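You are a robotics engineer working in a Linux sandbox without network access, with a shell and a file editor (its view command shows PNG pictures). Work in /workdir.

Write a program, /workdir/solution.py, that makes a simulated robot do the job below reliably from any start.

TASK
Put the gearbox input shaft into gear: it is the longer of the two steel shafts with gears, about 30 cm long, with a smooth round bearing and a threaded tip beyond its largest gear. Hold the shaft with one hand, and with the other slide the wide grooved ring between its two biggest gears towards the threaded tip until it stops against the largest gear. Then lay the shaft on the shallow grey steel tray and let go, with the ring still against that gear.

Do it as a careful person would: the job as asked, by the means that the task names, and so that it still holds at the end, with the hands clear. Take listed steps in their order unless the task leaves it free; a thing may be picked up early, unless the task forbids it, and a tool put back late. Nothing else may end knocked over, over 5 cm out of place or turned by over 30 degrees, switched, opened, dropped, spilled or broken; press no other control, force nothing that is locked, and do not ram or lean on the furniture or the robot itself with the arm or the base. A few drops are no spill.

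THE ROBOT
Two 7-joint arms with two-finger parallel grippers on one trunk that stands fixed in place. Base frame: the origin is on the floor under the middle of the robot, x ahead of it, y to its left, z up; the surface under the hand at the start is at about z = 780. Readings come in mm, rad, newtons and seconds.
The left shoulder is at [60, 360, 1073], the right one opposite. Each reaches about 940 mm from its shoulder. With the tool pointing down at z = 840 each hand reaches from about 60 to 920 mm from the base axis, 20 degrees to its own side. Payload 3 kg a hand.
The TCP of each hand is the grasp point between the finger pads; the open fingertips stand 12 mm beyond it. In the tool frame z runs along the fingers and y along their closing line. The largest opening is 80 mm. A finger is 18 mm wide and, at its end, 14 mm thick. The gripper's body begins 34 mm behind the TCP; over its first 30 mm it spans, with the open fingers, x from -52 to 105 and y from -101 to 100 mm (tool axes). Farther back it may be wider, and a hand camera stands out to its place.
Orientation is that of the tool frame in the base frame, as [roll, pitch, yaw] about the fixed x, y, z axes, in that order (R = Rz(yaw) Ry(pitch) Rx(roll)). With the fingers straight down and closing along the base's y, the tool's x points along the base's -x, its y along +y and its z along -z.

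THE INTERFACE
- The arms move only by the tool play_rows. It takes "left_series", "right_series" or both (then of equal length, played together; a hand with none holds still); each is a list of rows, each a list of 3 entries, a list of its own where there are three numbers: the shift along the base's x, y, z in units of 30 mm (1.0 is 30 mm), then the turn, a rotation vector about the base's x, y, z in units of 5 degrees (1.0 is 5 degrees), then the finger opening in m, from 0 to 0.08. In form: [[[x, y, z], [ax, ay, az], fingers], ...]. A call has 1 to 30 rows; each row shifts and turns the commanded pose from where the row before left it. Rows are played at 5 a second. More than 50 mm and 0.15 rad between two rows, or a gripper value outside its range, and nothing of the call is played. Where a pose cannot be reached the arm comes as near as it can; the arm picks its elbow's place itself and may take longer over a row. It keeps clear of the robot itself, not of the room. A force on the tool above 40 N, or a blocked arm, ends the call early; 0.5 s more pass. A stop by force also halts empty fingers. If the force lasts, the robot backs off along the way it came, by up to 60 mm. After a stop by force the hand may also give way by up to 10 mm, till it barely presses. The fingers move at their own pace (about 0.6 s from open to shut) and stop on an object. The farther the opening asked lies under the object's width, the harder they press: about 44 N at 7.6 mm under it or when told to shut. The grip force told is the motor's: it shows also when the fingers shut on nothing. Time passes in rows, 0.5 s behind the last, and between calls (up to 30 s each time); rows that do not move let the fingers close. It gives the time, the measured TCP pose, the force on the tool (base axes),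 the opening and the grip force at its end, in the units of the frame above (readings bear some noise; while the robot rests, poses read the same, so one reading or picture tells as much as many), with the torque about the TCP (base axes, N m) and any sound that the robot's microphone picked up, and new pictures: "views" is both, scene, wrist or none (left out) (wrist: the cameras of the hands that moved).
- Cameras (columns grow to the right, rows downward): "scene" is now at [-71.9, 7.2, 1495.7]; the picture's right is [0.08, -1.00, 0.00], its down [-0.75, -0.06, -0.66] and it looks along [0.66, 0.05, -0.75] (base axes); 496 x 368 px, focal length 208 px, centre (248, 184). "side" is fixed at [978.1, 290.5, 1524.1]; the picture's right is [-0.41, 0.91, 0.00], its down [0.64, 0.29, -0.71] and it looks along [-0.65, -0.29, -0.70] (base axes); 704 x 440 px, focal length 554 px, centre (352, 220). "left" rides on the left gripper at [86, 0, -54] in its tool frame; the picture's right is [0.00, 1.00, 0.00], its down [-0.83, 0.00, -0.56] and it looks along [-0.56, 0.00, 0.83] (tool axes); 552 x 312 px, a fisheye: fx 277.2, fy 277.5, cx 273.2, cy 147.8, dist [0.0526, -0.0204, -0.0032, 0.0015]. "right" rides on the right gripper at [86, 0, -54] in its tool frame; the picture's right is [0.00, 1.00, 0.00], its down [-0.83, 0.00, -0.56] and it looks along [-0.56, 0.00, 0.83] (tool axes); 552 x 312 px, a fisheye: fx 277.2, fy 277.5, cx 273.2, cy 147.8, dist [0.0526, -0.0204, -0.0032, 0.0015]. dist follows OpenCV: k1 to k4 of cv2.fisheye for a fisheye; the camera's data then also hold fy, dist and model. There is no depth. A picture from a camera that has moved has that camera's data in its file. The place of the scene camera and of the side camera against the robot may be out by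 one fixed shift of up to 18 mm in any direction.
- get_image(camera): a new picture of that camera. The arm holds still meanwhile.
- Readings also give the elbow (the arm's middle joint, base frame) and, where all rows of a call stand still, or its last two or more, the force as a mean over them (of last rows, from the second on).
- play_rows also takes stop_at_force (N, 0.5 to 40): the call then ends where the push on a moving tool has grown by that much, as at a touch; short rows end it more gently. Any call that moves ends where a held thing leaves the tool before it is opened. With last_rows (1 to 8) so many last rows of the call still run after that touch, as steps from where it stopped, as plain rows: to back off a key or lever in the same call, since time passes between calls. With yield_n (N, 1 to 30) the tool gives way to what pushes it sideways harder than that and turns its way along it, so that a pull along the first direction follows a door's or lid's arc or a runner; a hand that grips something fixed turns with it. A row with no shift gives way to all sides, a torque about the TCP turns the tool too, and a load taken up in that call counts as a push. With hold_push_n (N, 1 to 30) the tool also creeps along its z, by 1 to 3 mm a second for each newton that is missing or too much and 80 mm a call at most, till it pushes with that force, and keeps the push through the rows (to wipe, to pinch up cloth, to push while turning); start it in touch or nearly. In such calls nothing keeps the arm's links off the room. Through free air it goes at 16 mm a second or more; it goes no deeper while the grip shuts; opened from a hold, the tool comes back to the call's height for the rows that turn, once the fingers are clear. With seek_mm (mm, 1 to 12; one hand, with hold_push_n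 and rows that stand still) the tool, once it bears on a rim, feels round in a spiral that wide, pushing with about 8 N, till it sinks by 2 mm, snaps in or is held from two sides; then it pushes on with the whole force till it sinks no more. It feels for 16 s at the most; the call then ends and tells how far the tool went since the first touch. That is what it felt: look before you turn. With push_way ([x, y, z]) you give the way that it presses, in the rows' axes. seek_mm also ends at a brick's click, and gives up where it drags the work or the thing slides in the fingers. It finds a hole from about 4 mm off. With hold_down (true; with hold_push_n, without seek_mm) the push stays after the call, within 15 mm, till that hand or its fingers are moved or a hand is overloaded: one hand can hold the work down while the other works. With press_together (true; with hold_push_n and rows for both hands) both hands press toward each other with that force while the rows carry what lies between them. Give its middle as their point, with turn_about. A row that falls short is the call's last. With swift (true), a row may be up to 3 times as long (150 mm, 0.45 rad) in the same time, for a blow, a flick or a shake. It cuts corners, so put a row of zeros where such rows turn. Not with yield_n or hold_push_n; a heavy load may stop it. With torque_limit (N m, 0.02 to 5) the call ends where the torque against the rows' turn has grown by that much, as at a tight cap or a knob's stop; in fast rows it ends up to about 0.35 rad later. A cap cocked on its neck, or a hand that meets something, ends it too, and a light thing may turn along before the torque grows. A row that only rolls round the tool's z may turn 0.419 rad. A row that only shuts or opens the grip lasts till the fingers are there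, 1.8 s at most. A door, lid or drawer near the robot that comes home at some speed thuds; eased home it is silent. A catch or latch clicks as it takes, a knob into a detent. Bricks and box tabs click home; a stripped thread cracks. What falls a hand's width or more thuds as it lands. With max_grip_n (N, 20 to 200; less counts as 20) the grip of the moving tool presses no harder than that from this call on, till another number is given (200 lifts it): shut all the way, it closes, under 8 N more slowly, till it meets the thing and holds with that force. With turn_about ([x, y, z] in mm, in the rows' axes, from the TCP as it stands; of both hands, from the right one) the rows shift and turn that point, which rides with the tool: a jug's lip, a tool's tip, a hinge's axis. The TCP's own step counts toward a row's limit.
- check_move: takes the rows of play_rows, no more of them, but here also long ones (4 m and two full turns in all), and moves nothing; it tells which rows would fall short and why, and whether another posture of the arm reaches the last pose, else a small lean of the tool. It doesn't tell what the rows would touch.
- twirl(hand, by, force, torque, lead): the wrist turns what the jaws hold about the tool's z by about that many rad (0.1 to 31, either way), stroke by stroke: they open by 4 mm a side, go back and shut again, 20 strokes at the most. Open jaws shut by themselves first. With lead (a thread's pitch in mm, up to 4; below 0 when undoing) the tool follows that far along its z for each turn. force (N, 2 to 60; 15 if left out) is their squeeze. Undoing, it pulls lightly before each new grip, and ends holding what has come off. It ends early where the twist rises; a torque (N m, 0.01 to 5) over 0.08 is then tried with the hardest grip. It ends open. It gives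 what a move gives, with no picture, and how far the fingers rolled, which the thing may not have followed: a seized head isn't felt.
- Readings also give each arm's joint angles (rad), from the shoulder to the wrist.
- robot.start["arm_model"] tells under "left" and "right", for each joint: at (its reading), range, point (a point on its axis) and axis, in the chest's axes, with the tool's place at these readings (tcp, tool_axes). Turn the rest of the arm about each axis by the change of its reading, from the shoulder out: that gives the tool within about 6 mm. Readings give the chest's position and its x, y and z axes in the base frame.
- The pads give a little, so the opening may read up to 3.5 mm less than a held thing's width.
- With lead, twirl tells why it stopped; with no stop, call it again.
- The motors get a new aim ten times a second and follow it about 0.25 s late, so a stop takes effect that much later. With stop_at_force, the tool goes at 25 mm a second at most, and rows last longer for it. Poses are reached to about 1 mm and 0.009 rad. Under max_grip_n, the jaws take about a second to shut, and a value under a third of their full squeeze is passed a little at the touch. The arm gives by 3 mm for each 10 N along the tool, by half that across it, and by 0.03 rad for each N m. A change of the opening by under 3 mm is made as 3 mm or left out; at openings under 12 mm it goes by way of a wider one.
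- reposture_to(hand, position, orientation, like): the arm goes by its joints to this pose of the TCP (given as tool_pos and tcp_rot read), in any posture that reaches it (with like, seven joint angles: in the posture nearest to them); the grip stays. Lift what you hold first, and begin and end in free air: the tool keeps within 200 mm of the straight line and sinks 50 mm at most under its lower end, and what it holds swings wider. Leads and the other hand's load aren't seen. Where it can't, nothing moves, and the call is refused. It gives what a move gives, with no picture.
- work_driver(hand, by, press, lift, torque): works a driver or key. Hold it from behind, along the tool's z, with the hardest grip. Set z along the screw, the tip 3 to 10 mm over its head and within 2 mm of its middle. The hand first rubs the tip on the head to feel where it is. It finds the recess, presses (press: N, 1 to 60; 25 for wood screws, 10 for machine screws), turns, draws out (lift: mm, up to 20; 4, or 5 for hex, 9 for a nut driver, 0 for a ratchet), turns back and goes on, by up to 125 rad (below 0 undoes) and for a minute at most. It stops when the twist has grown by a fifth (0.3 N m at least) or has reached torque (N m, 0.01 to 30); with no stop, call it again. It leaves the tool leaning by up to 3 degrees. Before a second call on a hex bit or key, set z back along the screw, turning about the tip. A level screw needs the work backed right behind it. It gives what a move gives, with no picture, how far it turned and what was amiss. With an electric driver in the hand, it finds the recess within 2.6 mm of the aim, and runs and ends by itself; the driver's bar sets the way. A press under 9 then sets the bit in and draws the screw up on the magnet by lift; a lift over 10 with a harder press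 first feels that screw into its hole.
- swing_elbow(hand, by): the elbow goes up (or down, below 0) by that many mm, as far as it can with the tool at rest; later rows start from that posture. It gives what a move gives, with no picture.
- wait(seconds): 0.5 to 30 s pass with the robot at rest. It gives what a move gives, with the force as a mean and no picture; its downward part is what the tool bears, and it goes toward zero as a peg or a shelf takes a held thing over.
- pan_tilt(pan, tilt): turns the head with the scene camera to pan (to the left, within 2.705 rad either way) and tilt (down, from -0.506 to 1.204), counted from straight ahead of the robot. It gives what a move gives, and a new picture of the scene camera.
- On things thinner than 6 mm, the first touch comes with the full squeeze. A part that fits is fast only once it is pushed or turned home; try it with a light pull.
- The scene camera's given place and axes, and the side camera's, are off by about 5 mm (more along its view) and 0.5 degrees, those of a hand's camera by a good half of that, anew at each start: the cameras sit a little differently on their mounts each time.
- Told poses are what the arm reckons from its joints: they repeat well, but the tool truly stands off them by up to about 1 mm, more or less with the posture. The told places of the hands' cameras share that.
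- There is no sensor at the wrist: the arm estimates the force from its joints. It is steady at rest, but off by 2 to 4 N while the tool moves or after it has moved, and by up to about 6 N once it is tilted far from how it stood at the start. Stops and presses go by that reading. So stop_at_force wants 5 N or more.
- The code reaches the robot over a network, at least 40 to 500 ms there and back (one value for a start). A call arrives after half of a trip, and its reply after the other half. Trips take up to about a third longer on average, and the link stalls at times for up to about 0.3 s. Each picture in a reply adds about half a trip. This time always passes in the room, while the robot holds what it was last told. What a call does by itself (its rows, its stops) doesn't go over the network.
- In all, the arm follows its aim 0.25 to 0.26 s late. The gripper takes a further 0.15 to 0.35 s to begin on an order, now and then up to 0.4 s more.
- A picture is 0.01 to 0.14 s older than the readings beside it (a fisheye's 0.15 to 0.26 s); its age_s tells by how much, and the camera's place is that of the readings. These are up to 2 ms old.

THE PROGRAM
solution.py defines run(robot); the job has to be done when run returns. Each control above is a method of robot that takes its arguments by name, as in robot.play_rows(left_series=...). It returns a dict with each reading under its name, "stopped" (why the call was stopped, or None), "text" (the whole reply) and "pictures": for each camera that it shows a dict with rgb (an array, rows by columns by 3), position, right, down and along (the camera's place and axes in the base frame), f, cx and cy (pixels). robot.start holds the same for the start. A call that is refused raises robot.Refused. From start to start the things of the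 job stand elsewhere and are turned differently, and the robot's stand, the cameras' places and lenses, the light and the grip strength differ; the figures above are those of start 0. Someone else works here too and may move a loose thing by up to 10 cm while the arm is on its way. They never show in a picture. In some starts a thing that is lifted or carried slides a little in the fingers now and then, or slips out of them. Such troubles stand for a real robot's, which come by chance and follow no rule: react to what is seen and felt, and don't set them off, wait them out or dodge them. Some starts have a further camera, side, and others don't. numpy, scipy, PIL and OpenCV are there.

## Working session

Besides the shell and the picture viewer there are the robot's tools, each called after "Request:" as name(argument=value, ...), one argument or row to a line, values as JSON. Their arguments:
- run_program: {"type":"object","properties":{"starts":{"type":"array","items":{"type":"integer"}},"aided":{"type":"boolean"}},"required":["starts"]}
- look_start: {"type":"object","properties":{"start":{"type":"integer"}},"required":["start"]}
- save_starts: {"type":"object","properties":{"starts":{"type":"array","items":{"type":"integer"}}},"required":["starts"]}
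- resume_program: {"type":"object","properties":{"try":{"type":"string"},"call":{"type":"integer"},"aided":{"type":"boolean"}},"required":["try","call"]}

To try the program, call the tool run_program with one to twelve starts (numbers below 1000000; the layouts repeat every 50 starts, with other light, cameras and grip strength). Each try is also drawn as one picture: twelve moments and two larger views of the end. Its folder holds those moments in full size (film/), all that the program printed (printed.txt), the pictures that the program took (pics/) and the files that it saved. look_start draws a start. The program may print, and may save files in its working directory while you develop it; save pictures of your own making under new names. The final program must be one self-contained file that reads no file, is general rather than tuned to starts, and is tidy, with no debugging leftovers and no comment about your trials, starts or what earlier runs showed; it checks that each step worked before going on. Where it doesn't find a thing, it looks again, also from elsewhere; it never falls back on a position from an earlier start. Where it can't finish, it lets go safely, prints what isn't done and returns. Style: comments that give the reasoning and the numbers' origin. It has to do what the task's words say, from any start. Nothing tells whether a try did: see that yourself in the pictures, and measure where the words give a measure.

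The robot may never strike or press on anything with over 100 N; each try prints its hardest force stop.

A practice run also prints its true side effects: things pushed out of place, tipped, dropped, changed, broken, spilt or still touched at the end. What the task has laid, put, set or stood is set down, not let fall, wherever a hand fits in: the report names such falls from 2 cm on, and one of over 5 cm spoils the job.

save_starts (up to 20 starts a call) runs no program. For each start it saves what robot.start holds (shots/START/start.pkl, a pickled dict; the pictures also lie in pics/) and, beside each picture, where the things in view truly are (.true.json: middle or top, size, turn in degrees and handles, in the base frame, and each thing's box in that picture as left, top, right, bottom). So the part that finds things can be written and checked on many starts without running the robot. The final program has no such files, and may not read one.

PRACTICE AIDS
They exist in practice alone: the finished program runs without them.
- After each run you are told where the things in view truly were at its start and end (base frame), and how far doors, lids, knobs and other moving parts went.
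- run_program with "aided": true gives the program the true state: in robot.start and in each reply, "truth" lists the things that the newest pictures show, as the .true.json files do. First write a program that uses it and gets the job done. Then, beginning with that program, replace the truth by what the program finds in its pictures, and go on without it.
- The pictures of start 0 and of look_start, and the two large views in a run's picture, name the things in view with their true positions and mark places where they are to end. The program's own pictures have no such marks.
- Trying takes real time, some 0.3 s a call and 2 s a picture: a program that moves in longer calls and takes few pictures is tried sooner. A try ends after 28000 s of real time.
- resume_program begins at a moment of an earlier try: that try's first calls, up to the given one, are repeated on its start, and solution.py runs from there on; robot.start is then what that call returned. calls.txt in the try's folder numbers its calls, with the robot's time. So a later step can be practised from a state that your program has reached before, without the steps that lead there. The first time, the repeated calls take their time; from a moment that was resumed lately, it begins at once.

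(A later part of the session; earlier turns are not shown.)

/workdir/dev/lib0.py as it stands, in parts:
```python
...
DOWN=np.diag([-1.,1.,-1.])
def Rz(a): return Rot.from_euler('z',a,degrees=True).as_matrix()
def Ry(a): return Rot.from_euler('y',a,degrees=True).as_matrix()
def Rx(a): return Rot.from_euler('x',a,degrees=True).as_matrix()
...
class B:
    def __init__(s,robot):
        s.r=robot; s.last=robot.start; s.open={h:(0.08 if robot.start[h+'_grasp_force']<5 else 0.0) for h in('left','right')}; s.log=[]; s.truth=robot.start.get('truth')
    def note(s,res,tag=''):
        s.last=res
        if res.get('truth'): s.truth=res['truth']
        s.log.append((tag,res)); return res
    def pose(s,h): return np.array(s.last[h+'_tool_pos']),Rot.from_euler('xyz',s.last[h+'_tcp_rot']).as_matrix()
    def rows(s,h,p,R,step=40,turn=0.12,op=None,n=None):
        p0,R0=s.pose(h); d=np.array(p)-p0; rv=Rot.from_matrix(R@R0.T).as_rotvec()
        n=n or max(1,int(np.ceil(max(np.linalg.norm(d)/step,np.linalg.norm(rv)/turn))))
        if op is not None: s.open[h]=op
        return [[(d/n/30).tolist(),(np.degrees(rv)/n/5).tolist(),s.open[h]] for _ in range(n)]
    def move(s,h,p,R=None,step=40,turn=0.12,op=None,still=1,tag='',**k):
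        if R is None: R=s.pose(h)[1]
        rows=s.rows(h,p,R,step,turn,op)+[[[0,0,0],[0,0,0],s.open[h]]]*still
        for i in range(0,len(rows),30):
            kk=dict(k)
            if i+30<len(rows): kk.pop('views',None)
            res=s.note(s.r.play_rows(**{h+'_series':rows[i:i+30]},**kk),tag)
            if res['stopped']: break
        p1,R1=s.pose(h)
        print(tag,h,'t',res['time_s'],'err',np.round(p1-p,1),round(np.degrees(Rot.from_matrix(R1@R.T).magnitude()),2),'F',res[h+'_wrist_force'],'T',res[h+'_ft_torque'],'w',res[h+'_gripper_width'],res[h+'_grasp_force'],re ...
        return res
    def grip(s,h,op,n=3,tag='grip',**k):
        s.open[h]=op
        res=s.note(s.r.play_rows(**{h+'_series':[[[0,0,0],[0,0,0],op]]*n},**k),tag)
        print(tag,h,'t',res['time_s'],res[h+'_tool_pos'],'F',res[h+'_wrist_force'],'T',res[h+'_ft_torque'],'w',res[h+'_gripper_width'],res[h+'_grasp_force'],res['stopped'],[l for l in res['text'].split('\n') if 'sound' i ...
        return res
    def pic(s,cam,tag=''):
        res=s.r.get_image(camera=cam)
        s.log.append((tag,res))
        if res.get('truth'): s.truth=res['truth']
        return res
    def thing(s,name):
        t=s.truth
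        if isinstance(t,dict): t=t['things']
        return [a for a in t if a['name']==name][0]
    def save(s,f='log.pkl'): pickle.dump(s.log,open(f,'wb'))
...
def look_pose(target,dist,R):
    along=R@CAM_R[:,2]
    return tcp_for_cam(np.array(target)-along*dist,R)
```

View /workdir/my/z.png

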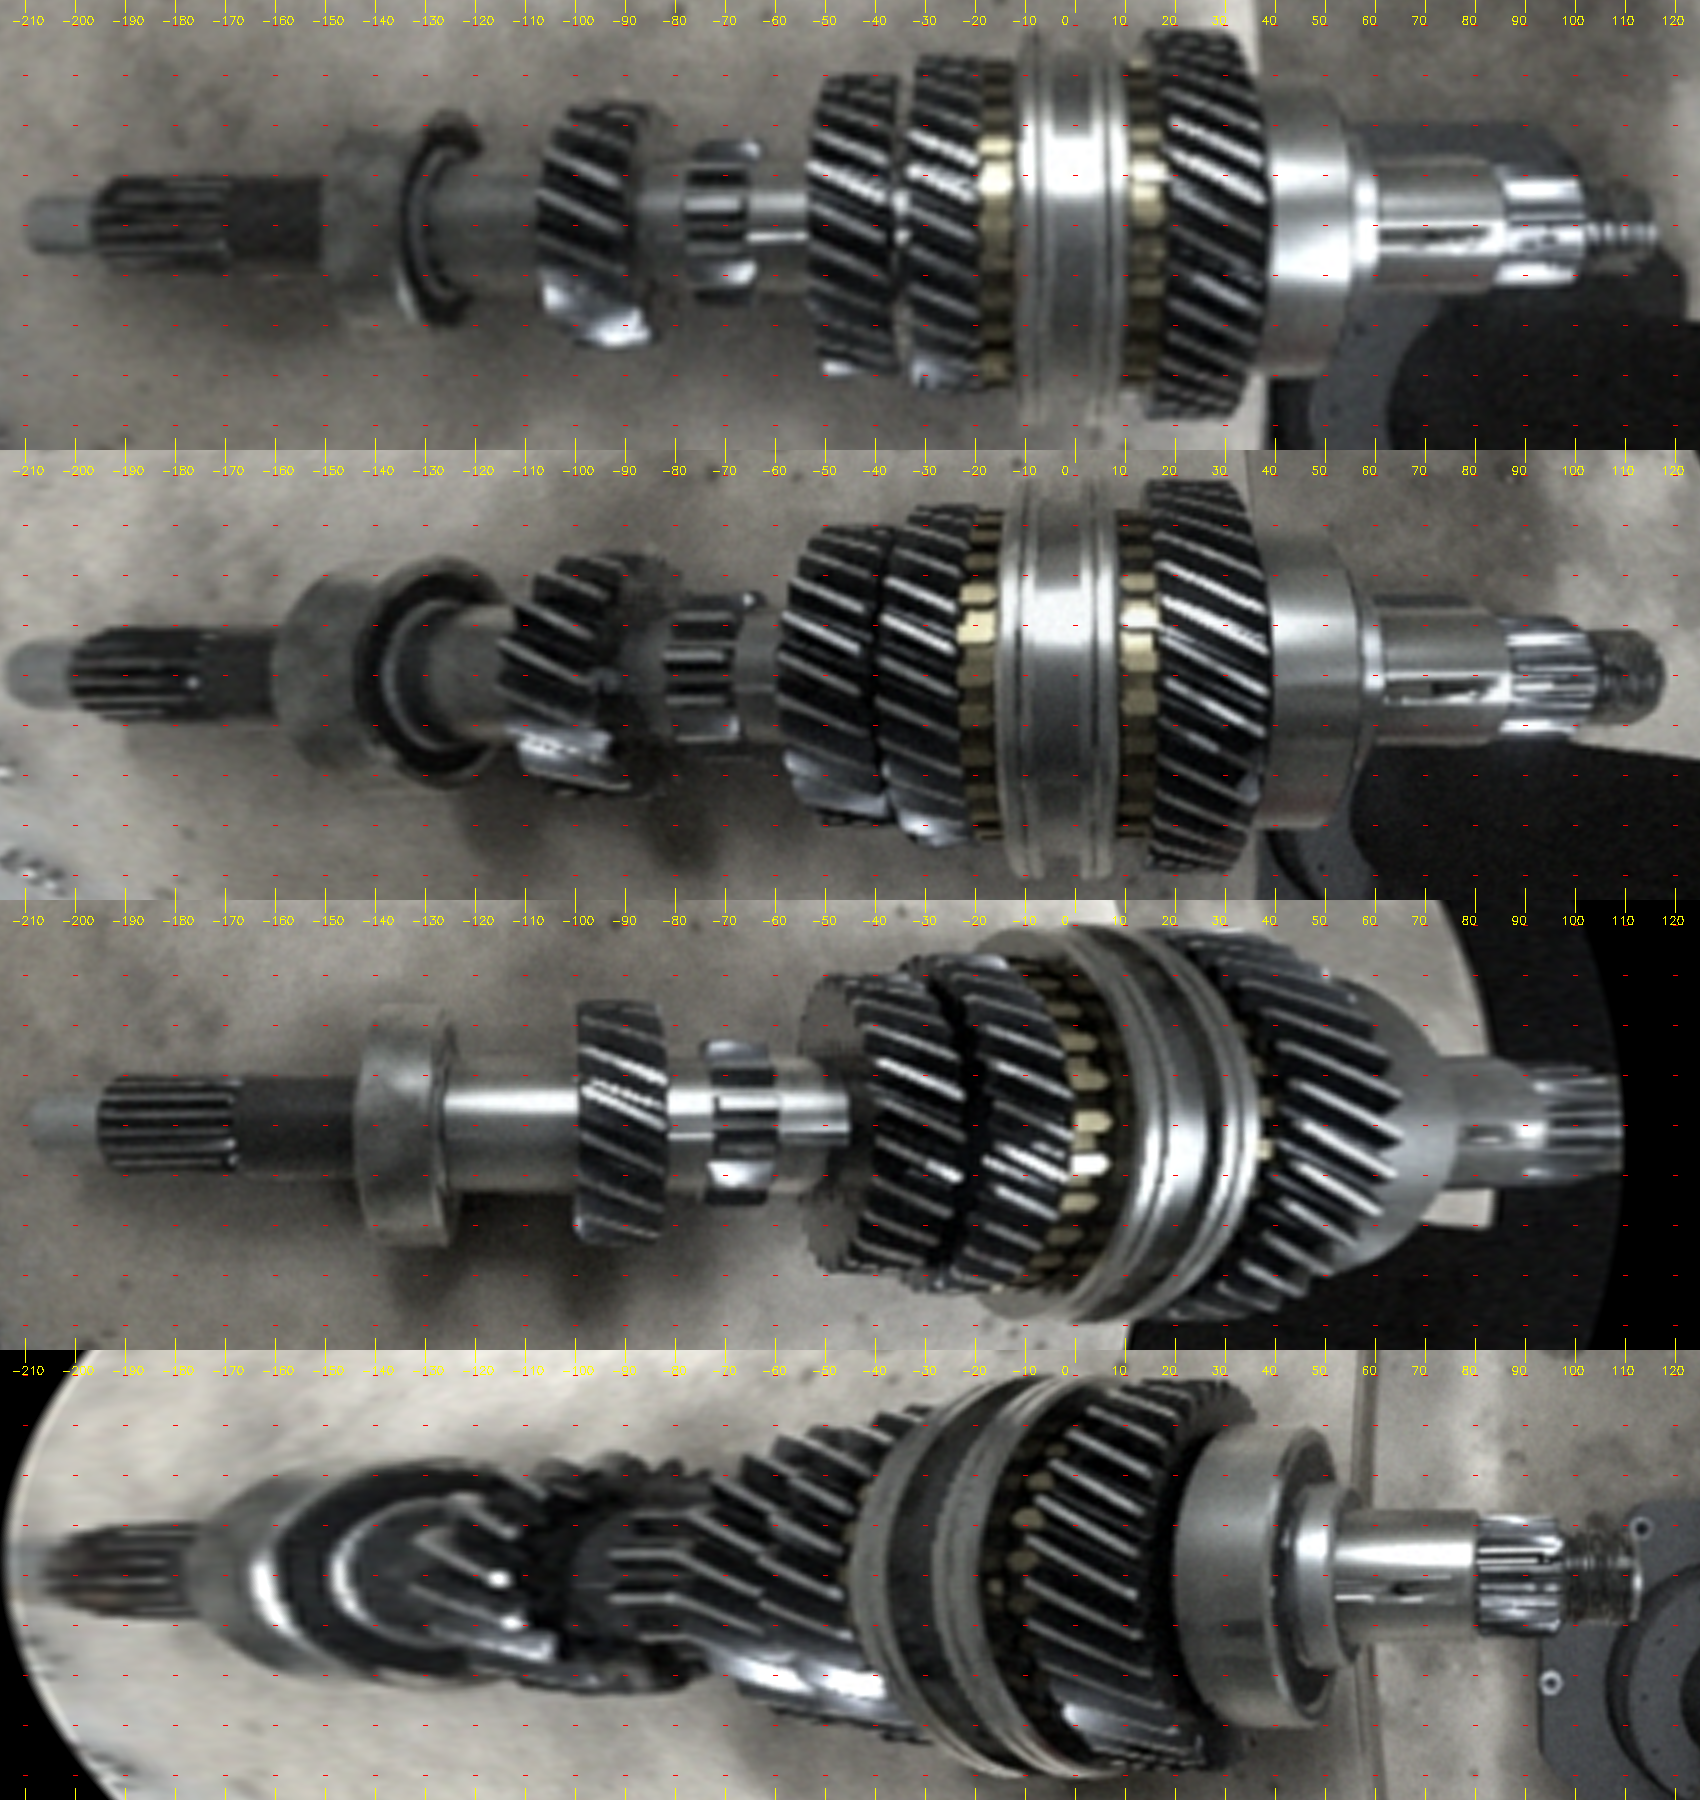

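```bash
cd /workdir; cat >> dev/lib0.py <<'E'
def shaft_truth(b):
    sl=b.thing('synchro sleeve'); g=np.array(b.thing('spacer collar')['centre']) if any(t['name']=='spacer collar' for t in b.truth) else None
    a=np.array(sl['axis']); a/=np.linalg.norm(a)
    return np.array(sl['centre'])-a*sl['now'],a,sl['now']
def frame(a,lean=0,roll=0,flip=False):
    # tool x along the shaft (towards the tip), z down across it; lean>0: the hand's body leans to the tip
    x=a/np.linalg.norm(a); z=np.array([0,0,-1.]); z=z-(z@x)*x; z/=np.linalg.norm(z); y=np.cross(z,x)
    R=np.c_[x,y,z]@Rx(roll)@Ry(-lean)
    return R@Rz(180) if flip else R
E
cat > dev/e2.py <<'E'
def run(robot):
    b=B(robot)
    c,a,now=shaft_truth(b)
    # left hand seen from the right camera
    b.move('left',[520,130,1000],DOWN,tag='show')
    R=Rz(90)@Ry(-56)@DOWN
    b.move('right',look_pose([500,130,1050],330,R),R,tag='look',views='wrist')
    b.move('right',[450,-450,1100],DOWN,tag='away')
    h='left'
    for s,up in ((-41,6),(-25,8),(-60,6)):
        R=frame(a)
        p=c+a*s-R[:,2]*up
        b.move(h,p+[0,0,80],R,op=0.08,tag='over')
        r=b.move(h,p,R,step=10,tag='down',stop_at_force=15,still=3)
        r=b.grip(h,0.0,n=6,views='wrist')
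        r=b.move(h,p+[0,0,30],R,step=5,tag='lift',still=5,views='both')
        print(b.thing('input shaft'),b.thing('synchro sleeve'))
        r=b.note(robot.wait(seconds=3)); print(r[h+'_wrist_force'],r[h+'_ft_torque'],r[h+'_tool_pos'],r[h+'_tcp_rot'],r[h+'_gripper_width'])
        b.pic('side');print(b.thing('input shaft'),b.thing('synchro sleeve'))
        r=b.move(h,p,R,step=5,tag='lower',still=3)
        b.grip(h,0.08,n=5)
        b.move(h,p+[0,0,80],R,tag='up')
        b.pic('side');print(b.thing('input shaft'),b.thing('synchro sleeve'))
        c,a,now=shaft_truth(b)
    b.save()
E
cat dev/lib0.py dev/e2.py > solution.py
```

```text
(no output)
```

Request:
run_program(
  starts=[0],
  aided=true,
)

```text
start 0: the program ran to its end; ended at 81 s after 33 calls; force stops 0; side effects: none; picture: runs/004_start0/film.png
truly, at the start (base frame, mm): input shaft middle [490.0, -153.0, 815.0], turned -90.0 degrees; synchro sleeve middle [446.0, -152.0, 820.0], slid to 0.0 (shut -5.0, open 5.0); steel parts tray middle [521.0, 307.0, 794.0], turned -79.0 degrees; third gear middle [466.0, -153.0, 818.0], turned to 0.2 degrees (shut 0.0, open 360.0); fourth gear middle [424.0, -152.0, 823.0], turned to 0.5 degrees (shut 0.0, open 360.0); ball bearing middle [404.0, -152.0, 826.0], turned -90.0 degrees; spacer collar middle [392.0, -151.0, 827.0], turned -90.0 degrees; wire brush middle [685.0, 540.0, 800.0], turned -86.0 degrees; flange bolt middle [853.0, 134.0, 786.0], turned 5.0 degrees; long shift fork middle [871.0, 376.0, 807.0], turned -4.0 degrees; flange bolt middle [891.0, 167.0, 786.0], turned -30.0 degrees
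truly, at the end (base frame, mm): input shaft middle [516.0, -156.0, 815.0], turned -90.0 degrees; synchro sleeve middle [472.0, -155.0, 820.0], slid to 0.0 (shut -5.0, open 5.0); steel parts tray middle [521.0, 307.0, 794.0], turned -79.0 degrees; third gear middle [492.0, -155.0, 818.0], turned to -0.7 degrees (shut 0.0, open 360.0); fourth gear middle [450.0, -154.0, 823.0], turned to -10.4 degrees (shut 0.0, open 360.0); ball bearing middle [430.0, -154.0, 826.0], turned -90.0 degrees; spacer collar middle [418.0, -153.0, 827.0], turned -90.0 degrees; soft-faced mallet middle [807.0, -49.0, 795.0], turned -131.0 degrees; dark oily rag middle [895.0, -275.0, 791.0], its own corners [[877.0, -257.0, 780.0], [857.0, -315.0, 799.0], [860.0, -320.0, 789.0], [970.0, -250.0, 782.0]], 45% lying open
truly, parts that move: synchro sleeve slides from -5 (shut) to 5 (open) mm: 0 at the start, -0.2 to 0 on the way, 0 at the end; third gear turns from 0 (shut) to 360 (open) degrees: 0.2 at the start, -3.6 to 0.3 on the way, -0.7 at the end; fourth gear turns from 0 (shut) to 360 (open) degrees: 0.5 at the start, -10.4 to 0.5 on the way, -10.4 at the end
s', 'axis': [-0.99, 0.02, 0.13], 'now': -0.0, 'shut_open': [-5.0, 5.0]}
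lower left t 52.4 err [0.7 0.5 0.6] 0.36 F [0.5, 1.9, -18.0] T [0.03, -0.26, 0.18] w 65.7 44.2 None []
grip left t 54.6 [487.5, -152.9, 825.5] F [0.0, 1.7, -1.1] T [-0.22, -0.42, 0.06] w 79.6 0.1 None []
up left t 55.9 err [-0.6 -0.1  0.4] 0.19 F [0.0, 1.3, -0.9] T [-0.17, -0.19, -0.26] w 79.6 0.1 None []
{'name': 'input shaft', 'centre': [506.0, -156.0, 815.0], 'size': [60.0, 58.0, 316.0], 'yaw': -90.0, 'tilt': 83, 'foot_top_z': [762.0, 868.0]} {'name': 'synchro sleeve', 'centre': [463.0, -154.0, 820.0], 'handles': [[462.0, -155.0, 858.0]], 'moves': 'slides', 'axis': [-0.99, 0.03, 0.12], 'now': 0.0, 'shut_open': [-5.0, 5.0]}
over left t 57.6 err [ 0.6  0.  -0.2] 0.28 F [0.0, 2.4, -1.5] T [-0.15, -0.21, 0.0] w 79.6 0.1 None []
down left t 62.2 err [-0.7 -0.1 -0.4] 0.24 F [0.0, 0.8, 0.5] T [0.11, -0.13, 0.12] w 79.6 0.1 None []
grip left t 64.7 [522.6, -156.1, 818.4] F [0.7, -0.9, 0.2] T [0.1, -0.25, 0.32] w 30.0 43.8 None []
lift left t 68.0 err [ 0.1 -0.3  0.3] 0.18 F [-0.3, 0.4, -11.2] T [-0.14, -0.25, -0.05] w 30.0 43.8 None []
{'name': 'input shaft', 'centre': [507.0, -155.0, 837.0], 'size': [60.0, 58.0, 316.0], 'yaw': -94.0, 'tilt': 106, 'foot_top_z': [760.0, 914.0]} {'name': 'synchro sleeve', 'centre': [465.0, -154.0, 824.0], 'handles': [[450.0, -154.0, 859.0]], 'moves': 'slides', 'axis': [-0.96, 0.03, -0.28], 'now': 0.0, 'shut_open': [-5.0, 5.0]}
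[0.5, 0.5, -10.7] [-0.14, -0.26, -0.05] [523.3, -156.1, 849.0] [3.141, -0.117, 3.114] 30.0
{'name': 'input shaft', 'centre': [507.0, -155.0, 837.0], 'size': [60.0, 58.0, 316.0], 'yaw': -94.0, 'tilt': 106, 'foot_top_z': [760.0, 914.0]} {'name': 'synchro sleeve', 'centre': [465.0, -154.0, 824.0], 'handles': [[450.0, -154.0, 859.0]], 'moves': 'slides', 'axis': [-0.96, 0.03, -0.28], 'now': 0.0, 'shut_open': [-5.0, 5.0]}
lower left t 75.2 err [ 5.  -0.3  7.5] 0.37 F [8.7, 0.5, 2.7] T [0.01, -0.09, 0.27] w 30.0 44.2 None []
grip left t 78.8 [527.7, -156.2, 827.3] F [-0.5, 1.0, 0.0] T [-0.15, -0.21, 0.1] w 80.0 0.1 None []
up left t 80.2 err [-4.6  0.3 -8.4] 0.94 F [-0.6, 2.1, -1.0] T [-0.3, -0.2, 0.08] w 80.0 0.1 None []
{'name': 'input shaft', 'centre': [516.0, -156.0, 815.0], 'size': [60.0, 58.0, 316.0], 'yaw': -90.0, 'tilt': 83, 'foot_top_z': [762.0, 868.0]} {'name': 'synchro sleeve', 'centre': [472.0, -155.0, 820.0], 'handles': [[472.0, -155.0, 858.0]], 'moves': 'slides', 'axis': [-0.99, 0.03, 0.12], 'now': 0.0, 'shut_open': [-5.0, 5.0]}
```

```bash
cd /workdir; sed -e "s/'size': \[60.0, 58.0, 316.0\], //; s/'shut_open': \[-5.0, 5.0\]//; s/'moves': 'slides', //" runs/004_start0/printed.txt; ls runs/004_start0/pics | grep png
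```

```text
show left t 1.7 err [-0.2  0.4 -0.6] 0.04 F [-0.6, 1.2, -0.1] T [-0.07, -0.37, 0.02] w 80.0 0.1 None []
look right t 5.7 err [ 0.7 -0.5 -0. ] 0.11 F [0.6, 0.5, 0.5] T [-0.03, 0.25, -0.09] w 80.0 0.1 None []
away right t 9.7 err [-0.8  0.   0.4] 0.35 F [0.4, 0.3, 0.0] T [0.05, 0.28, -0.03] w 80.0 0.2 None []
over left t 12.4 err [ 0.6 -0.5 -0.2] 0.32 F [0.4, 0.7, 0.5] T [-0.11, -0.11, -0.04] w 80.0 0.0 None []
down left t 17.0 err [-0.3  0.3  0.5] 0.49 F [0.3, 0.7, 0.0] T [-0.13, -0.25, 0.23] w 80.0 0.1 None []
grip left t 19.6 [487.2, -153.0, 821.8] F [0.8, -1.5, 0.6] T [-0.1, -0.06, 0.26] w 55.7 43.4 None []
lift left t 22.6 err [ 0.3  0.8 -0.1] 0.29 F [-0.3, 0.6, -17.6] T [0.09, -0.6, -0.09] w 55.7 44.2 None []
{'name': 'input shaft', 'centre': [490.0, -152.0, 845.0], 'yaw': -95.0, 'tilt': 114, 'foot_top_z': [750.0, 940.0]} {'name': 'synchro sleeve', 'centre': [450.0, -151.0, 827.0], 'handles': [[430.0, -150.0, 860.0]], 'axis': [-0.91, 0.02, -0.41], 'now': 0.0, }
[-0.3, 0.4, -17.8] [0.07, -0.59, -0.07] [487.7, -152.0, 851.0] [3.14, -0.117, 3.119] 55.7
{'name': 'input shaft', 'centre': [490.0, -152.0, 845.0], 'yaw': -95.0, 'tilt': 114, 'foot_top_z': [750.0, 940.0]} {'name': 'synchro sleeve', 'centre': [450.0, -151.0, 827.0], 'handles': [[430.0, -150.0, 860.0]], 'axis': [-0.91, 0.02, -0.41], 'now': 0.0, }
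lower left t 29.6 err [ 4.4 -0.7  9.5] 0.45 F [4.6, 0.5, 0.4] T [-0.02, -0.1, 0.09] w 55.7 44.0 None []
grip left t 32.6 [491.0, -153.1, 831.4] F [-0.5, 0.3, -1.4] T [-0.1, -0.34, 0.09] w 79.6 0.1 None []
up left t 34.0 err [ -3.8   0.6 -10.8] 0.57 F [-0.5, 1.6, -0.5] T [-0.26, -0.17, 0.15] w 79.6 0.0 None []
{'name': 'input shaft', 'centre': [505.0, -154.0, 815.0], 'yaw': -90.0, 'tilt': 83, 'foot_top_z': [763.0, 868.0]} {'name': 'synchro sleeve', 'centre': [461.0, -153.0, 820.0], 'handles': [[461.0, -154.0, 858.0]], 'axis': [-0.99, 0.02, 0.12], 'now': 0.0, }
over left t 35.5 err [ 0.5 -0.1  0.4] 0.33 F [-0.4, 1.5, -0.9] T [-0.2, -0.24, 0.04] w 79.6 0.0 None []
down left t 40.1 err [-0.6 -0.4  0.3] 0.28 F [1.2, 1.7, -1.1] T [-0.14, -0.05, 0.21] w 79.6 0.2 None []
grip left t 42.5 [486.2, -153.8, 825.2] F [1.1, 1.7, -1.1] T [-0.14, -0.1, 0.23] w 65.7 43.6 None []
lift left t 45.5 err [-0.5 -0.5 -0.3] 0.35 F [-0.2, 1.2, -20.3] T [-0.04, -0.56, 0.15] w 65.7 44.3 None []
{'name': 'input shaft', 'centre': [506.0, -154.0, 844.0], 'yaw': -90.0, 'tilt': 83, 'foot_top_z': [790.0, 899.0]} {'name': 'synchro sleeve', 'centre': [462.0, -153.0, 850.0], 'handles': [[462.0, -152.0, 888.0]], 'axis': [-0.99, 0.02, 0.13], 'now': -0.0, }
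[-0.2, 1.1, -20.6] [-0.03, -0.55, 0.16] [486.3, -154.0, 854.6] [3.136, -0.122, 3.124] 65.7
{'name': 'input shaft', 'centre': [506.0, -154.0, 844.0], 'yaw': -90.0, 'tilt': 83, 'foot_top_z': [790.0, 899.0]} {'name': 'synchro sleeve', 'centre': [462.0, -153.0, 850.0], 'handles': [[462.0, -152.0, 888.0]], 'axis': [-0.99, 0.02, 0.13], 'now': -0.0, }
lower left t 52.4 err [0.7 0.5 0.6] 0.36 F [0.5, 1.9, -18.0] T [0.03, -0.26, 0.18] w 65.7 44.2 None []
grip left t 54.6 [487.5, -152.9, 825.5] F [0.0, 1.7, -1.1] T [-0.22, -0.42, 0.06] w 79.6 0.1 None []
up left t 55.9 err [-0.6 -0.1  0.4] 0.19 F [0.0, 1.3, -0.9] T [-0.17, -0.19, -0.26] w 79.6 0.1 None []
{'name': 'input shaft', 'centre': [506.0, -156.0, 815.0], 'yaw': -90.0, 'tilt': 83, 'foot_top_z': [762.0, 868.0]} {'name': 'synchro sleeve', 'centre': [463.0, -154.0, 820.0], 'handles': [[462.0, -155.0, 858.0]], 'axis': [-0.99, 0.03, 0.12], 'now': 0.0, }
over left t 57.6 err [ 0.6  0.  -0.2] 0.28 F [0.0, 2.4, -1.5] T [-0.15, -0.21, 0.0] w 79.6 0.1 None []
down left t 62.2 err [-0.7 -0.1 -0.4] 0.24 F [0.0, 0.8, 0.5] T [0.11, -0.13, 0.12] w 79.6 0.1 None []
grip left t 64.7 [522.6, -156.1, 818.4] F [0.7, -0.9, 0.2] T [0.1, -0.25, 0.32] w 30.0 43.8 None []
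lift left t 68.0 err [ 0.1 -0.3  0.3] 0.18 F [-0.3, 0.4, -11.2] T [-0.14, -0.25, -0.05] w 30.0 43.8 None []
{'name': 'input shaft', 'centre': [507.0, -155.0, 837.0], 'yaw': -94.0, 'tilt': 106, 'foot_top_z': [760.0, 914.0]} {'name': 'synchro sleeve', 'centre': [465.0, -154.0, 824.0], 'handles': [[450.0, -154.0, 859.0]], 'axis': [-0.96, 0.03, -0.28], 'now': 0.0, }
[0.5, 0.5, -10.7] [-0.14, -0.26, -0.05] [523.3, -156.1, 849.0] [3.141, -0.117, 3.114] 30.0
{'name': 'input shaft', 'centre': [507.0, -155.0, 837.0], 'yaw': -94.0, 'tilt': 106, 'foot_top_z': [760.0, 914.0]} {'name': 'synchro sleeve', 'centre': [465.0, -154.0, 824.0], 'handles': [[450.0, -154.0, 859.0]], 'axis': [-0.96, 0.03, -0.28], 'now': 0.0, }
lower left t 75.2 err [ 5.  -0.3  7.5] 0.37 F [8.7, 0.5, 2.7] T [0.01, -0.09, 0.27] w 30.0 44.2 None []
grip left t 78.8 [527.7, -156.2, 827.3] F [-0.5, 1.0, 0.0] T [-0.15, -0.21, 0.1] w 80.0 0.1 None []
up left t 80.2 err [-4.6  0.3 -8.4] 0.94 F [-0.6, 2.1, -1.0] T [-0.3, -0.2, 0.08] w 80.0 0.1 None []
{'name': 'input shaft', 'centre': [516.0, -156.0, 815.0], 'yaw': -90.0, 'tilt': 83, 'foot_top_z': [762.0, 868.0]} {'name': 'synchro sleeve', 'centre': [472.0, -155.0, 820.0], 'handles': [[472.0, -155.0, 858.0]], 'axis': [-0.99, 0.03, 0.12], 'now': 0.0, }
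000_left.png
000_right.png
000_scene.png
000_side.png
002_right.png
008_left.png
010_left.png
010_scene.png
012_side.png
017_side.png
021_left.png
023_left.png
023_scene.png
025_side.png
030_side.png
034_left.png
036_left.png
036_scene.png
038_side.png
043_side.png
```

View /workdir/runs/004_start0/film.png

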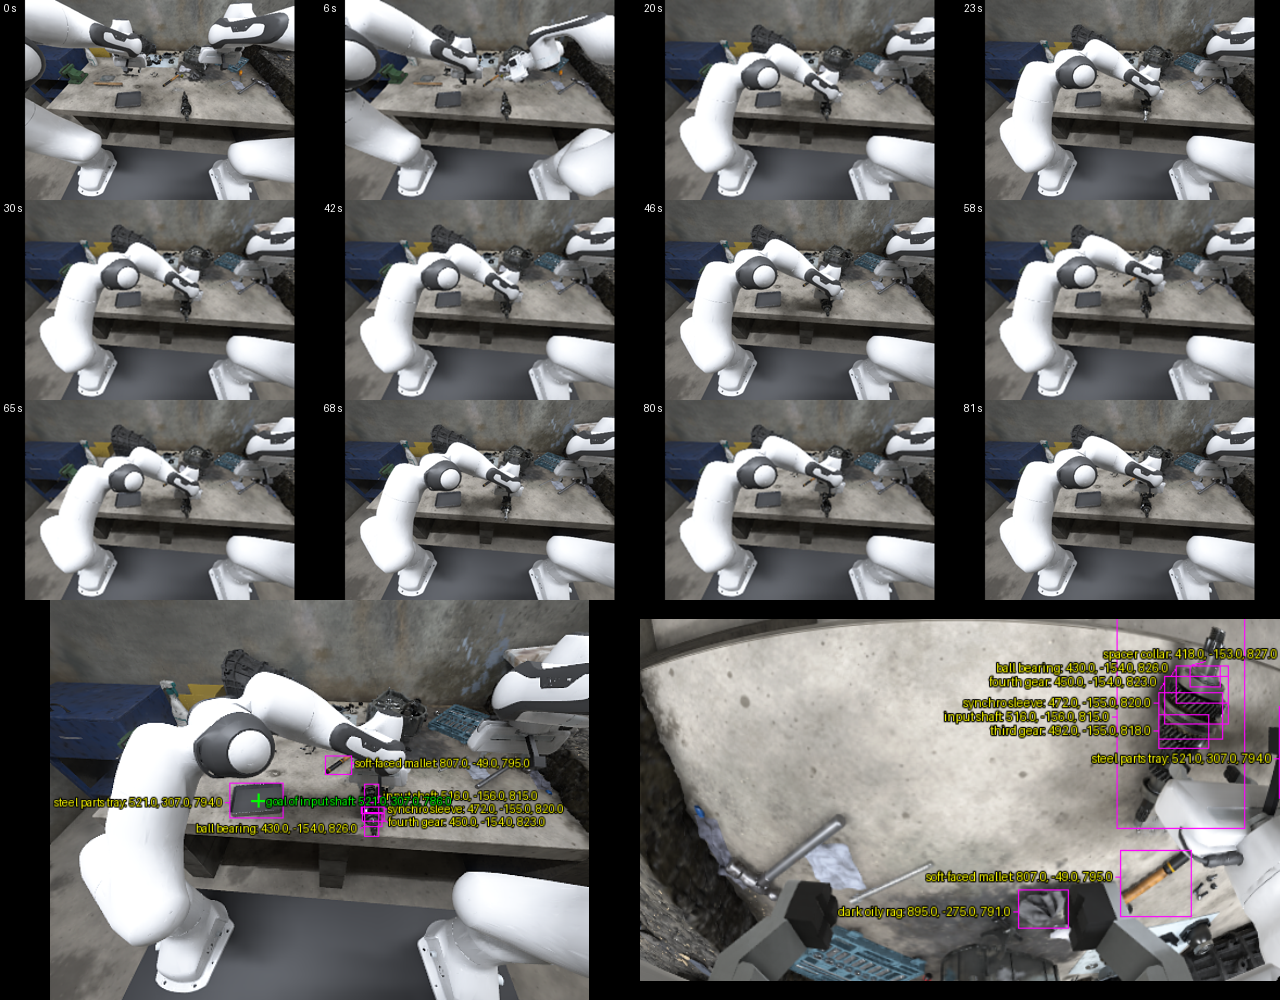

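```bash
cd /workdir; python3 -c "
import cv2,numpy as np,glob
d='runs/004_start0/pics/'
f=lambda n,w=900:(lambda i:cv2.resize(i,(w,520),interpolation=cv2.INTER_CUBIC))(cv2.imread(d+n))
cv2.imwrite('my/z.png',np.vstack([np.hstack([f('002_right.png'),f('023_left.png')]),np.hstack([f('012_side.png'),f('025_side.png')])]))
"
```

```text
(no output)
```

View /workdir/my/z.png

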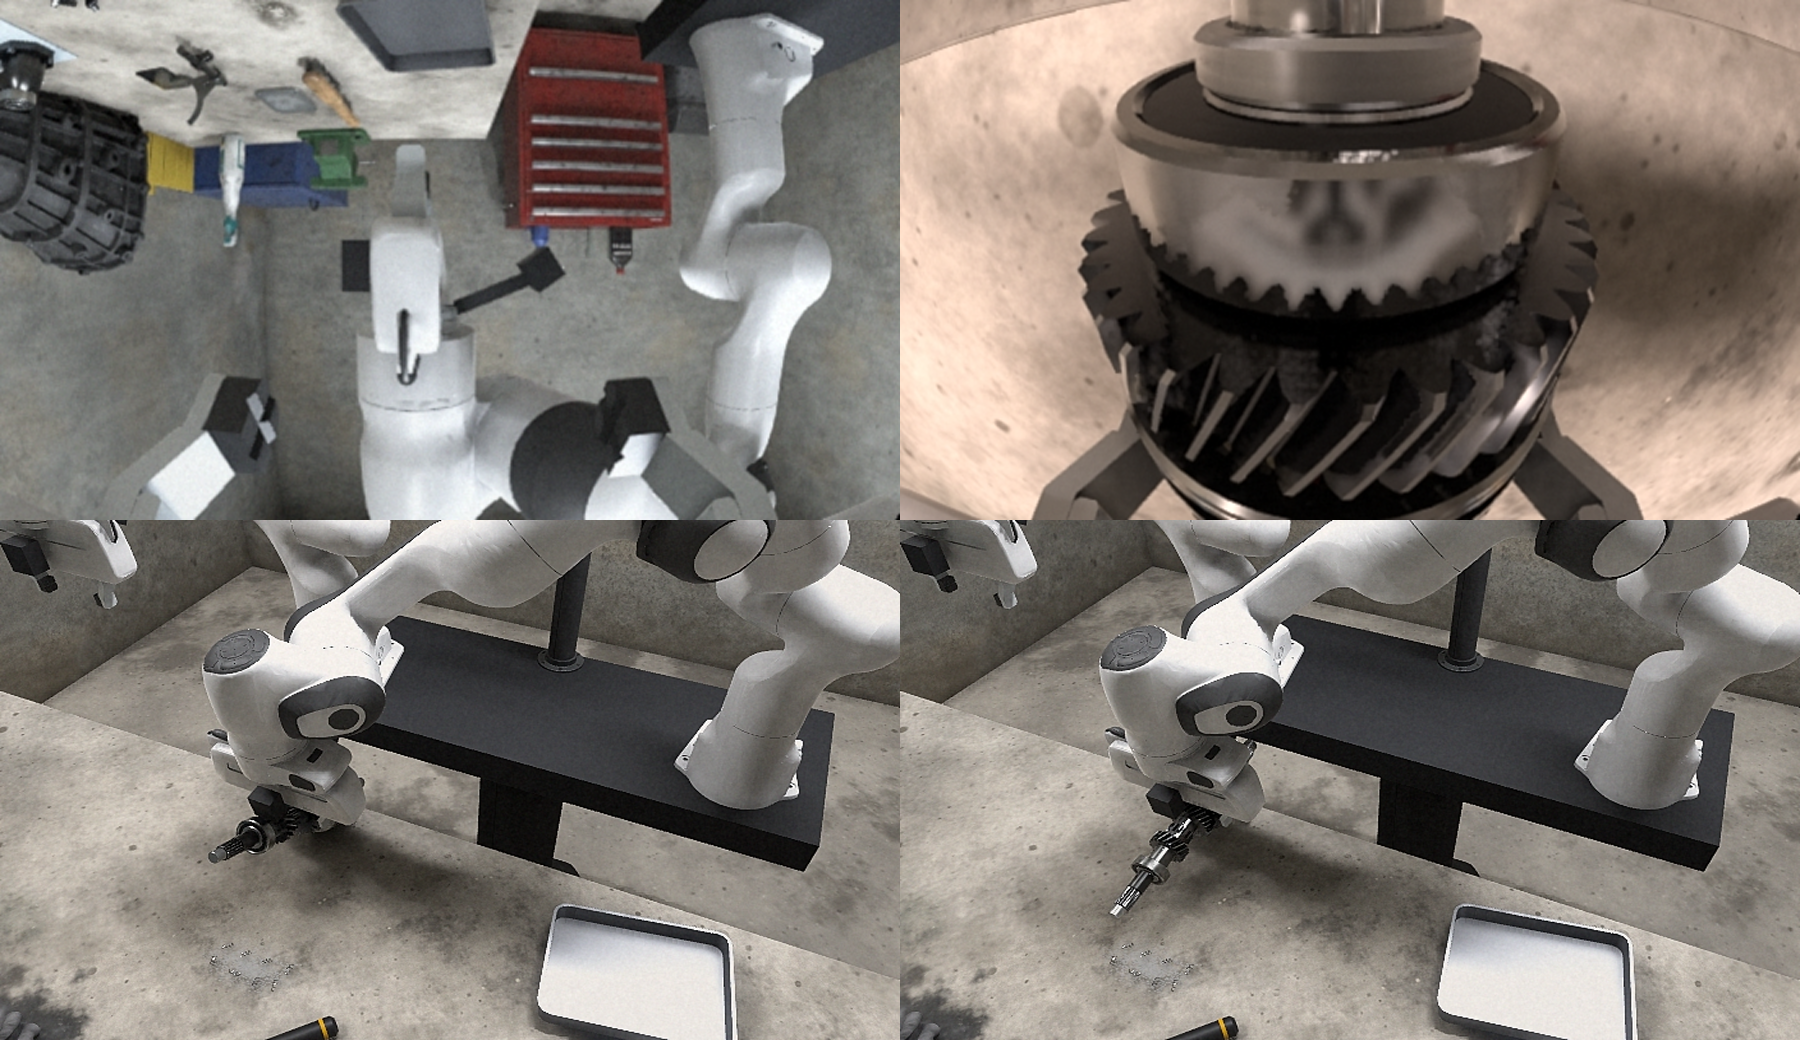

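```bash
cd /workdir; python3 - <<'E'
s=open('dev/lib0.py').read()
s=s.replace("""    def rows(s,h,p,R,step=40,turn=0.12,op=None,n=None):
        p0,R0=s.pose(h);""","""    def rows(s,h,p,R,step=40,turn=0.12,op=None,n=None):
        p0,R0=s.cmd[h];""")
s=s.replace("s.log=[];","s.log=[]; s.cmd={h:s.pose(h) for h in ('left','right')};")
s=s.replace("if R is None: R=s.pose(h)[1]","if R is None: R=s.cmd[h][1]")
s=s.replace("        p1,R1=s.pose(h)\n","        p1,R1=s.pose(h)\n        s.cmd[h]=(p1,R1) if res['stopped'] else (np.array(p,float),R)\n")
s=s.replace("[l for l in res['text'].split('\\n') if 'sound' in l]","extra(res)")
s+='''
def extra(res):
    return [l for l in res['text'].split('\\n') if not l.startswith(('time_s','left_','right_','chest','head pan','left joints','right joints','truth'))]
'''
open('dev/lib0.py','w').write(s)
E
cat > dev/e3.py <<'E'
def run(robot):
    b=B(robot)
    c,a,now=shaft_truth(b)
    RR=frame(a,lean=25); pr=c+a*71
    b.move('right',pr-RR[:,2]*80,RR,op=0.06,tag='over')
    b.move('right',pr,RR,step=10,tag='down',stop_at_force=15,still=3)
    b.grip('right',0.0,n=6,views='wrist')
    b.move('right',pr+[0,0,6],RR,step=2,tag='lift',still=5)
    b.pic('side'); c,a,now=shaft_truth(b); print(c,a,now)
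    h='left'
    b.move(h,[600,50,1000],Rz(-90)@DOWN,tag='turn')
    R=frame(a,lean=-5,flip=True); p=c+a*-28-R[:,2]*8
    b.move(h,p-R[:,2]*80+[30,0,0],R,tag='over'); print(b.last['left_joint angles'])
    b.move(h,p-R[:,2]*50,R,tag='over')
    b.move(h,p,R,step=10,tag='down',stop_at_force=15,still=3)
    b.pic('side');b.pic('scene')
    b.grip(h,0.071,n=5,views='wrist')
    for i in range(1,26):
        r=b.move(h,p+a*i,R,tag='push%d'%i,still=3)
        print('    R',r['right_tool_pos'],r['right_wrist_force'])
        if i>6:
            b.pic('scene')
            try: print('    ',b.thing('synchro sleeve')['now'])
            except Exception as e: print('    none')
        if r['stopped'] or -np.array(r['left_wrist_force'])@a>32: break
    b.pic('left');b.pic('right');b.pic('side')
    b.save()
E
cat dev/lib0.py dev/e3.py > solution.py
```

```text
(no output)
```

Request:
run_program(
  starts=[0],
  aided=true,
)

```text
start 0: the program ran to its end; ended at 75 s after 59 calls; force stops 0; side effects: input shaft is still touched; synchro sleeve is still touched; bearing collar is still touched; picture: runs/005_start0/film.png
truly, at the start (base frame, mm): input shaft middle [490.0, -153.0, 815.0], turned -90.0 degrees; synchro sleeve middle [446.0, -152.0, 820.0], slid to 0.0 (shut -5.0, open 5.0); steel parts tray middle [521.0, 307.0, 794.0], turned -79.0 degrees; third gear middle [466.0, -153.0, 818.0], turned to 0.2 degrees (shut 0.0, open 360.0); fourth gear middle [424.0, -152.0, 823.0], turned to 0.5 degrees (shut 0.0, open 360.0); ball bearing middle [404.0, -152.0, 826.0], turned -90.0 degrees; spacer collar middle [392.0, -151.0, 827.0], turned -90.0 degrees; wire brush middle [685.0, 540.0, 800.0], turned -86.0 degrees; flange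 bolt middle [853.0, 134.0, 786.0], turned 5.0 degrees; long shift fork middle [871.0, 376.0, 807.0], turned -4.0 degrees; flange bolt middle [891.0, 167.0, 786.0], turned -30.0 degrees
truly, at the end (base frame, mm): input shaft middle [486.0, -153.0, 816.0], turned -90.0 degrees; synchro sleeve middle [437.0, -152.0, 823.0], slid to 5.0 (shut -5.0, open 5.0); steel parts tray middle [521.0, 307.0, 794.0], turned -79.0 degrees; third gear middle [462.0, -153.0, 820.0], turned to 0.3 degrees (shut 0.0, open 360.0); spacer collar middle [388.0, -151.0, 830.0], turned -90.0 degrees; ball bearing middle [400.0, -152.0, 828.0], turned -90.0 degrees; fourth gear middle [420.0, -152.0, 826.0], turned to 2.3 degrees (shut 0.0, open 360.0); soft-faced mallet middle [807.0, -49.0, 795.0], turned -131.0 degrees
truly, parts that move: synchro sleeve slides from -5 (shut) to 5 (open) mm: 0 at the start, 0 to 5 on the way, 5 at the end; third gear turns from 0 (shut) to 360 (open) degrees: 0.2 at the start, 0.2 to 0.4 on the way, 0.3 at the end; fourth gear turns from 0 (shut) to 360 (open) degrees: 0.5 at the start, 0.4 to 2.3 on the way, 2.3 at the end
7, -0.2, -10.9]
     0.1
push11 left t 45.9 err [ 0.6 -0.2 -0.9] 0.08 F [6.2, 0.6, -1.7] T [-0.03, -0.16, -0.13] w 71.1 0.0 None []
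    R [374.6, -151.2, 833.5] [-3.9, -0.2, -11.0]
     0.1
push12 left t 47.8 err [ 1.3 -0.  -0.6] 0.17 F [7.4, 0.8, -1.4] T [-0.13, -0.08, 0.11] w 71.1 0.0 None []
    R [374.2, -151.2, 833.4] [-4.4, -0.4, -10.4]
     0.1
push13 left t 49.8 err [ 1.9 -0.1 -0.5] 0.28 F [8.8, 0.7, -2.1] T [-0.01, -0.38, 0.01] w 71.1 0.1 None []
    R [373.9, -151.2, 833.2] [-6.6, -0.8, -9.6]
     0.2
push14 left t 51.8 err [ 2.9  0.2 -0.1] 0.28 F [9.7, 1.0, -2.1] T [0.01, -0.35, 0.01] w 71.1 0.1 None []
    R [373.9, -151.2, 833.2] [-6.9, -0.9, -9.7]
     0.2
push15 left t 53.7 err [ 3.6  0.3 -0.5] 0.39 F [11.4, 0.7, -2.0] T [-0.14, -0.3, -0.33] w 71.1 0.1 None []
    R [373.6, -151.3, 833.2] [-8.2, -0.6, -9.3]
     0.2
push16 left t 55.7 err [ 4.1  0.1 -0.1] 0.45 F [12.8, 0.7, -2.5] T [-0.14, -0.34, -0.14] w 71.1 0.1 None []
    R [372.9, -151.2, 833.1] [-10.2, -0.7, -8.7]
     0.3
push17 left t 57.6 err [ 5.   0.5 -0.6] 0.45 F [13.7, 0.7, -2.6] T [-0.25, -0.31, -0.11] w 71.1 0.1 None []
    R [372.9, -151.2, 833.1] [-10.5, -0.8, -8.8]
     0.3
push18 left t 59.5 err [ 1.5 -0.1 -1. ] 0.22 F [8.2, 1.0, -1.4] T [-0.14, -0.3, 0.08] w 71.1 0.1 None ['heard: click']
    R [373.2, -151.1, 833.2] [-8.9, 0.3, -9.4]
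     5.0
push19 left t 61.5 err [ 2.4  0.5 -0.7] 0.34 F [9.8, 1.1, -1.3] T [-0.24, -0.4, -0.02] w 71.1 0.1 None []
    R [373.2, -151.1, 833.2] [-9.0, 0.3, -9.7]
     5.0
push20 left t 63.5 err [ 3.4  0.3 -0.5] 0.34 F [11.7, 0.9, -1.9] T [-0.2, -0.4, -0.07] w 71.1 0.0 None []
    R [373.2, -151.1, 833.2] [-9.3, 0.1, -9.9]
     5.0
push21 left t 65.5 err [ 4.   0.6 -0.8] 0.45 F [14.1, 1.3, -1.7] T [-0.12, -0.32, -0.09] w 71.1 0.0 None []
    R [372.8, -151.2, 833.1] [-11.4, -0.4, -8.9]
     5.0
push22 left t 67.4 err [ 4.7  0.4 -0.3] 0.45 F [13.5, 0.7, -2.1] T [0.0, -0.23, -0.05] w 71.1 0.2 None []
    R [372.6, -151.2, 833.1] [-11.8, -1.2, -8.8]
     5.0
push23 left t 69.3 err [ 5.3  0.5 -0.8] 0.56 F [16.5, 0.7, -2.0] T [-0.06, -0.29, 0.04] w 71.1 0.1 None []
    R [372.5, -151.1, 833.2] [-13.3, -1.1, -7.3]
     5.0
push24 left t 71.3 err [ 6.   0.5 -0.7] 0.68 F [18.4, 0.4, -2.2] T [-0.18, -0.21, -0.12] w 71.1 0.1 None []
    R [372.2, -151.2, 833.2] [-13.9, -1.4, -7.5]
     5.0
push25 left t 73.3 err [ 6.6  0.6 -1.1] 0.75 F [19.1, 0.1, -2.4] T [-0.1, -0.61, -0.02] w 71.1 0.0 None []
    R [371.7, -151.3, 832.9] [-15.6, -0.7, -7.6]
     5.0
```

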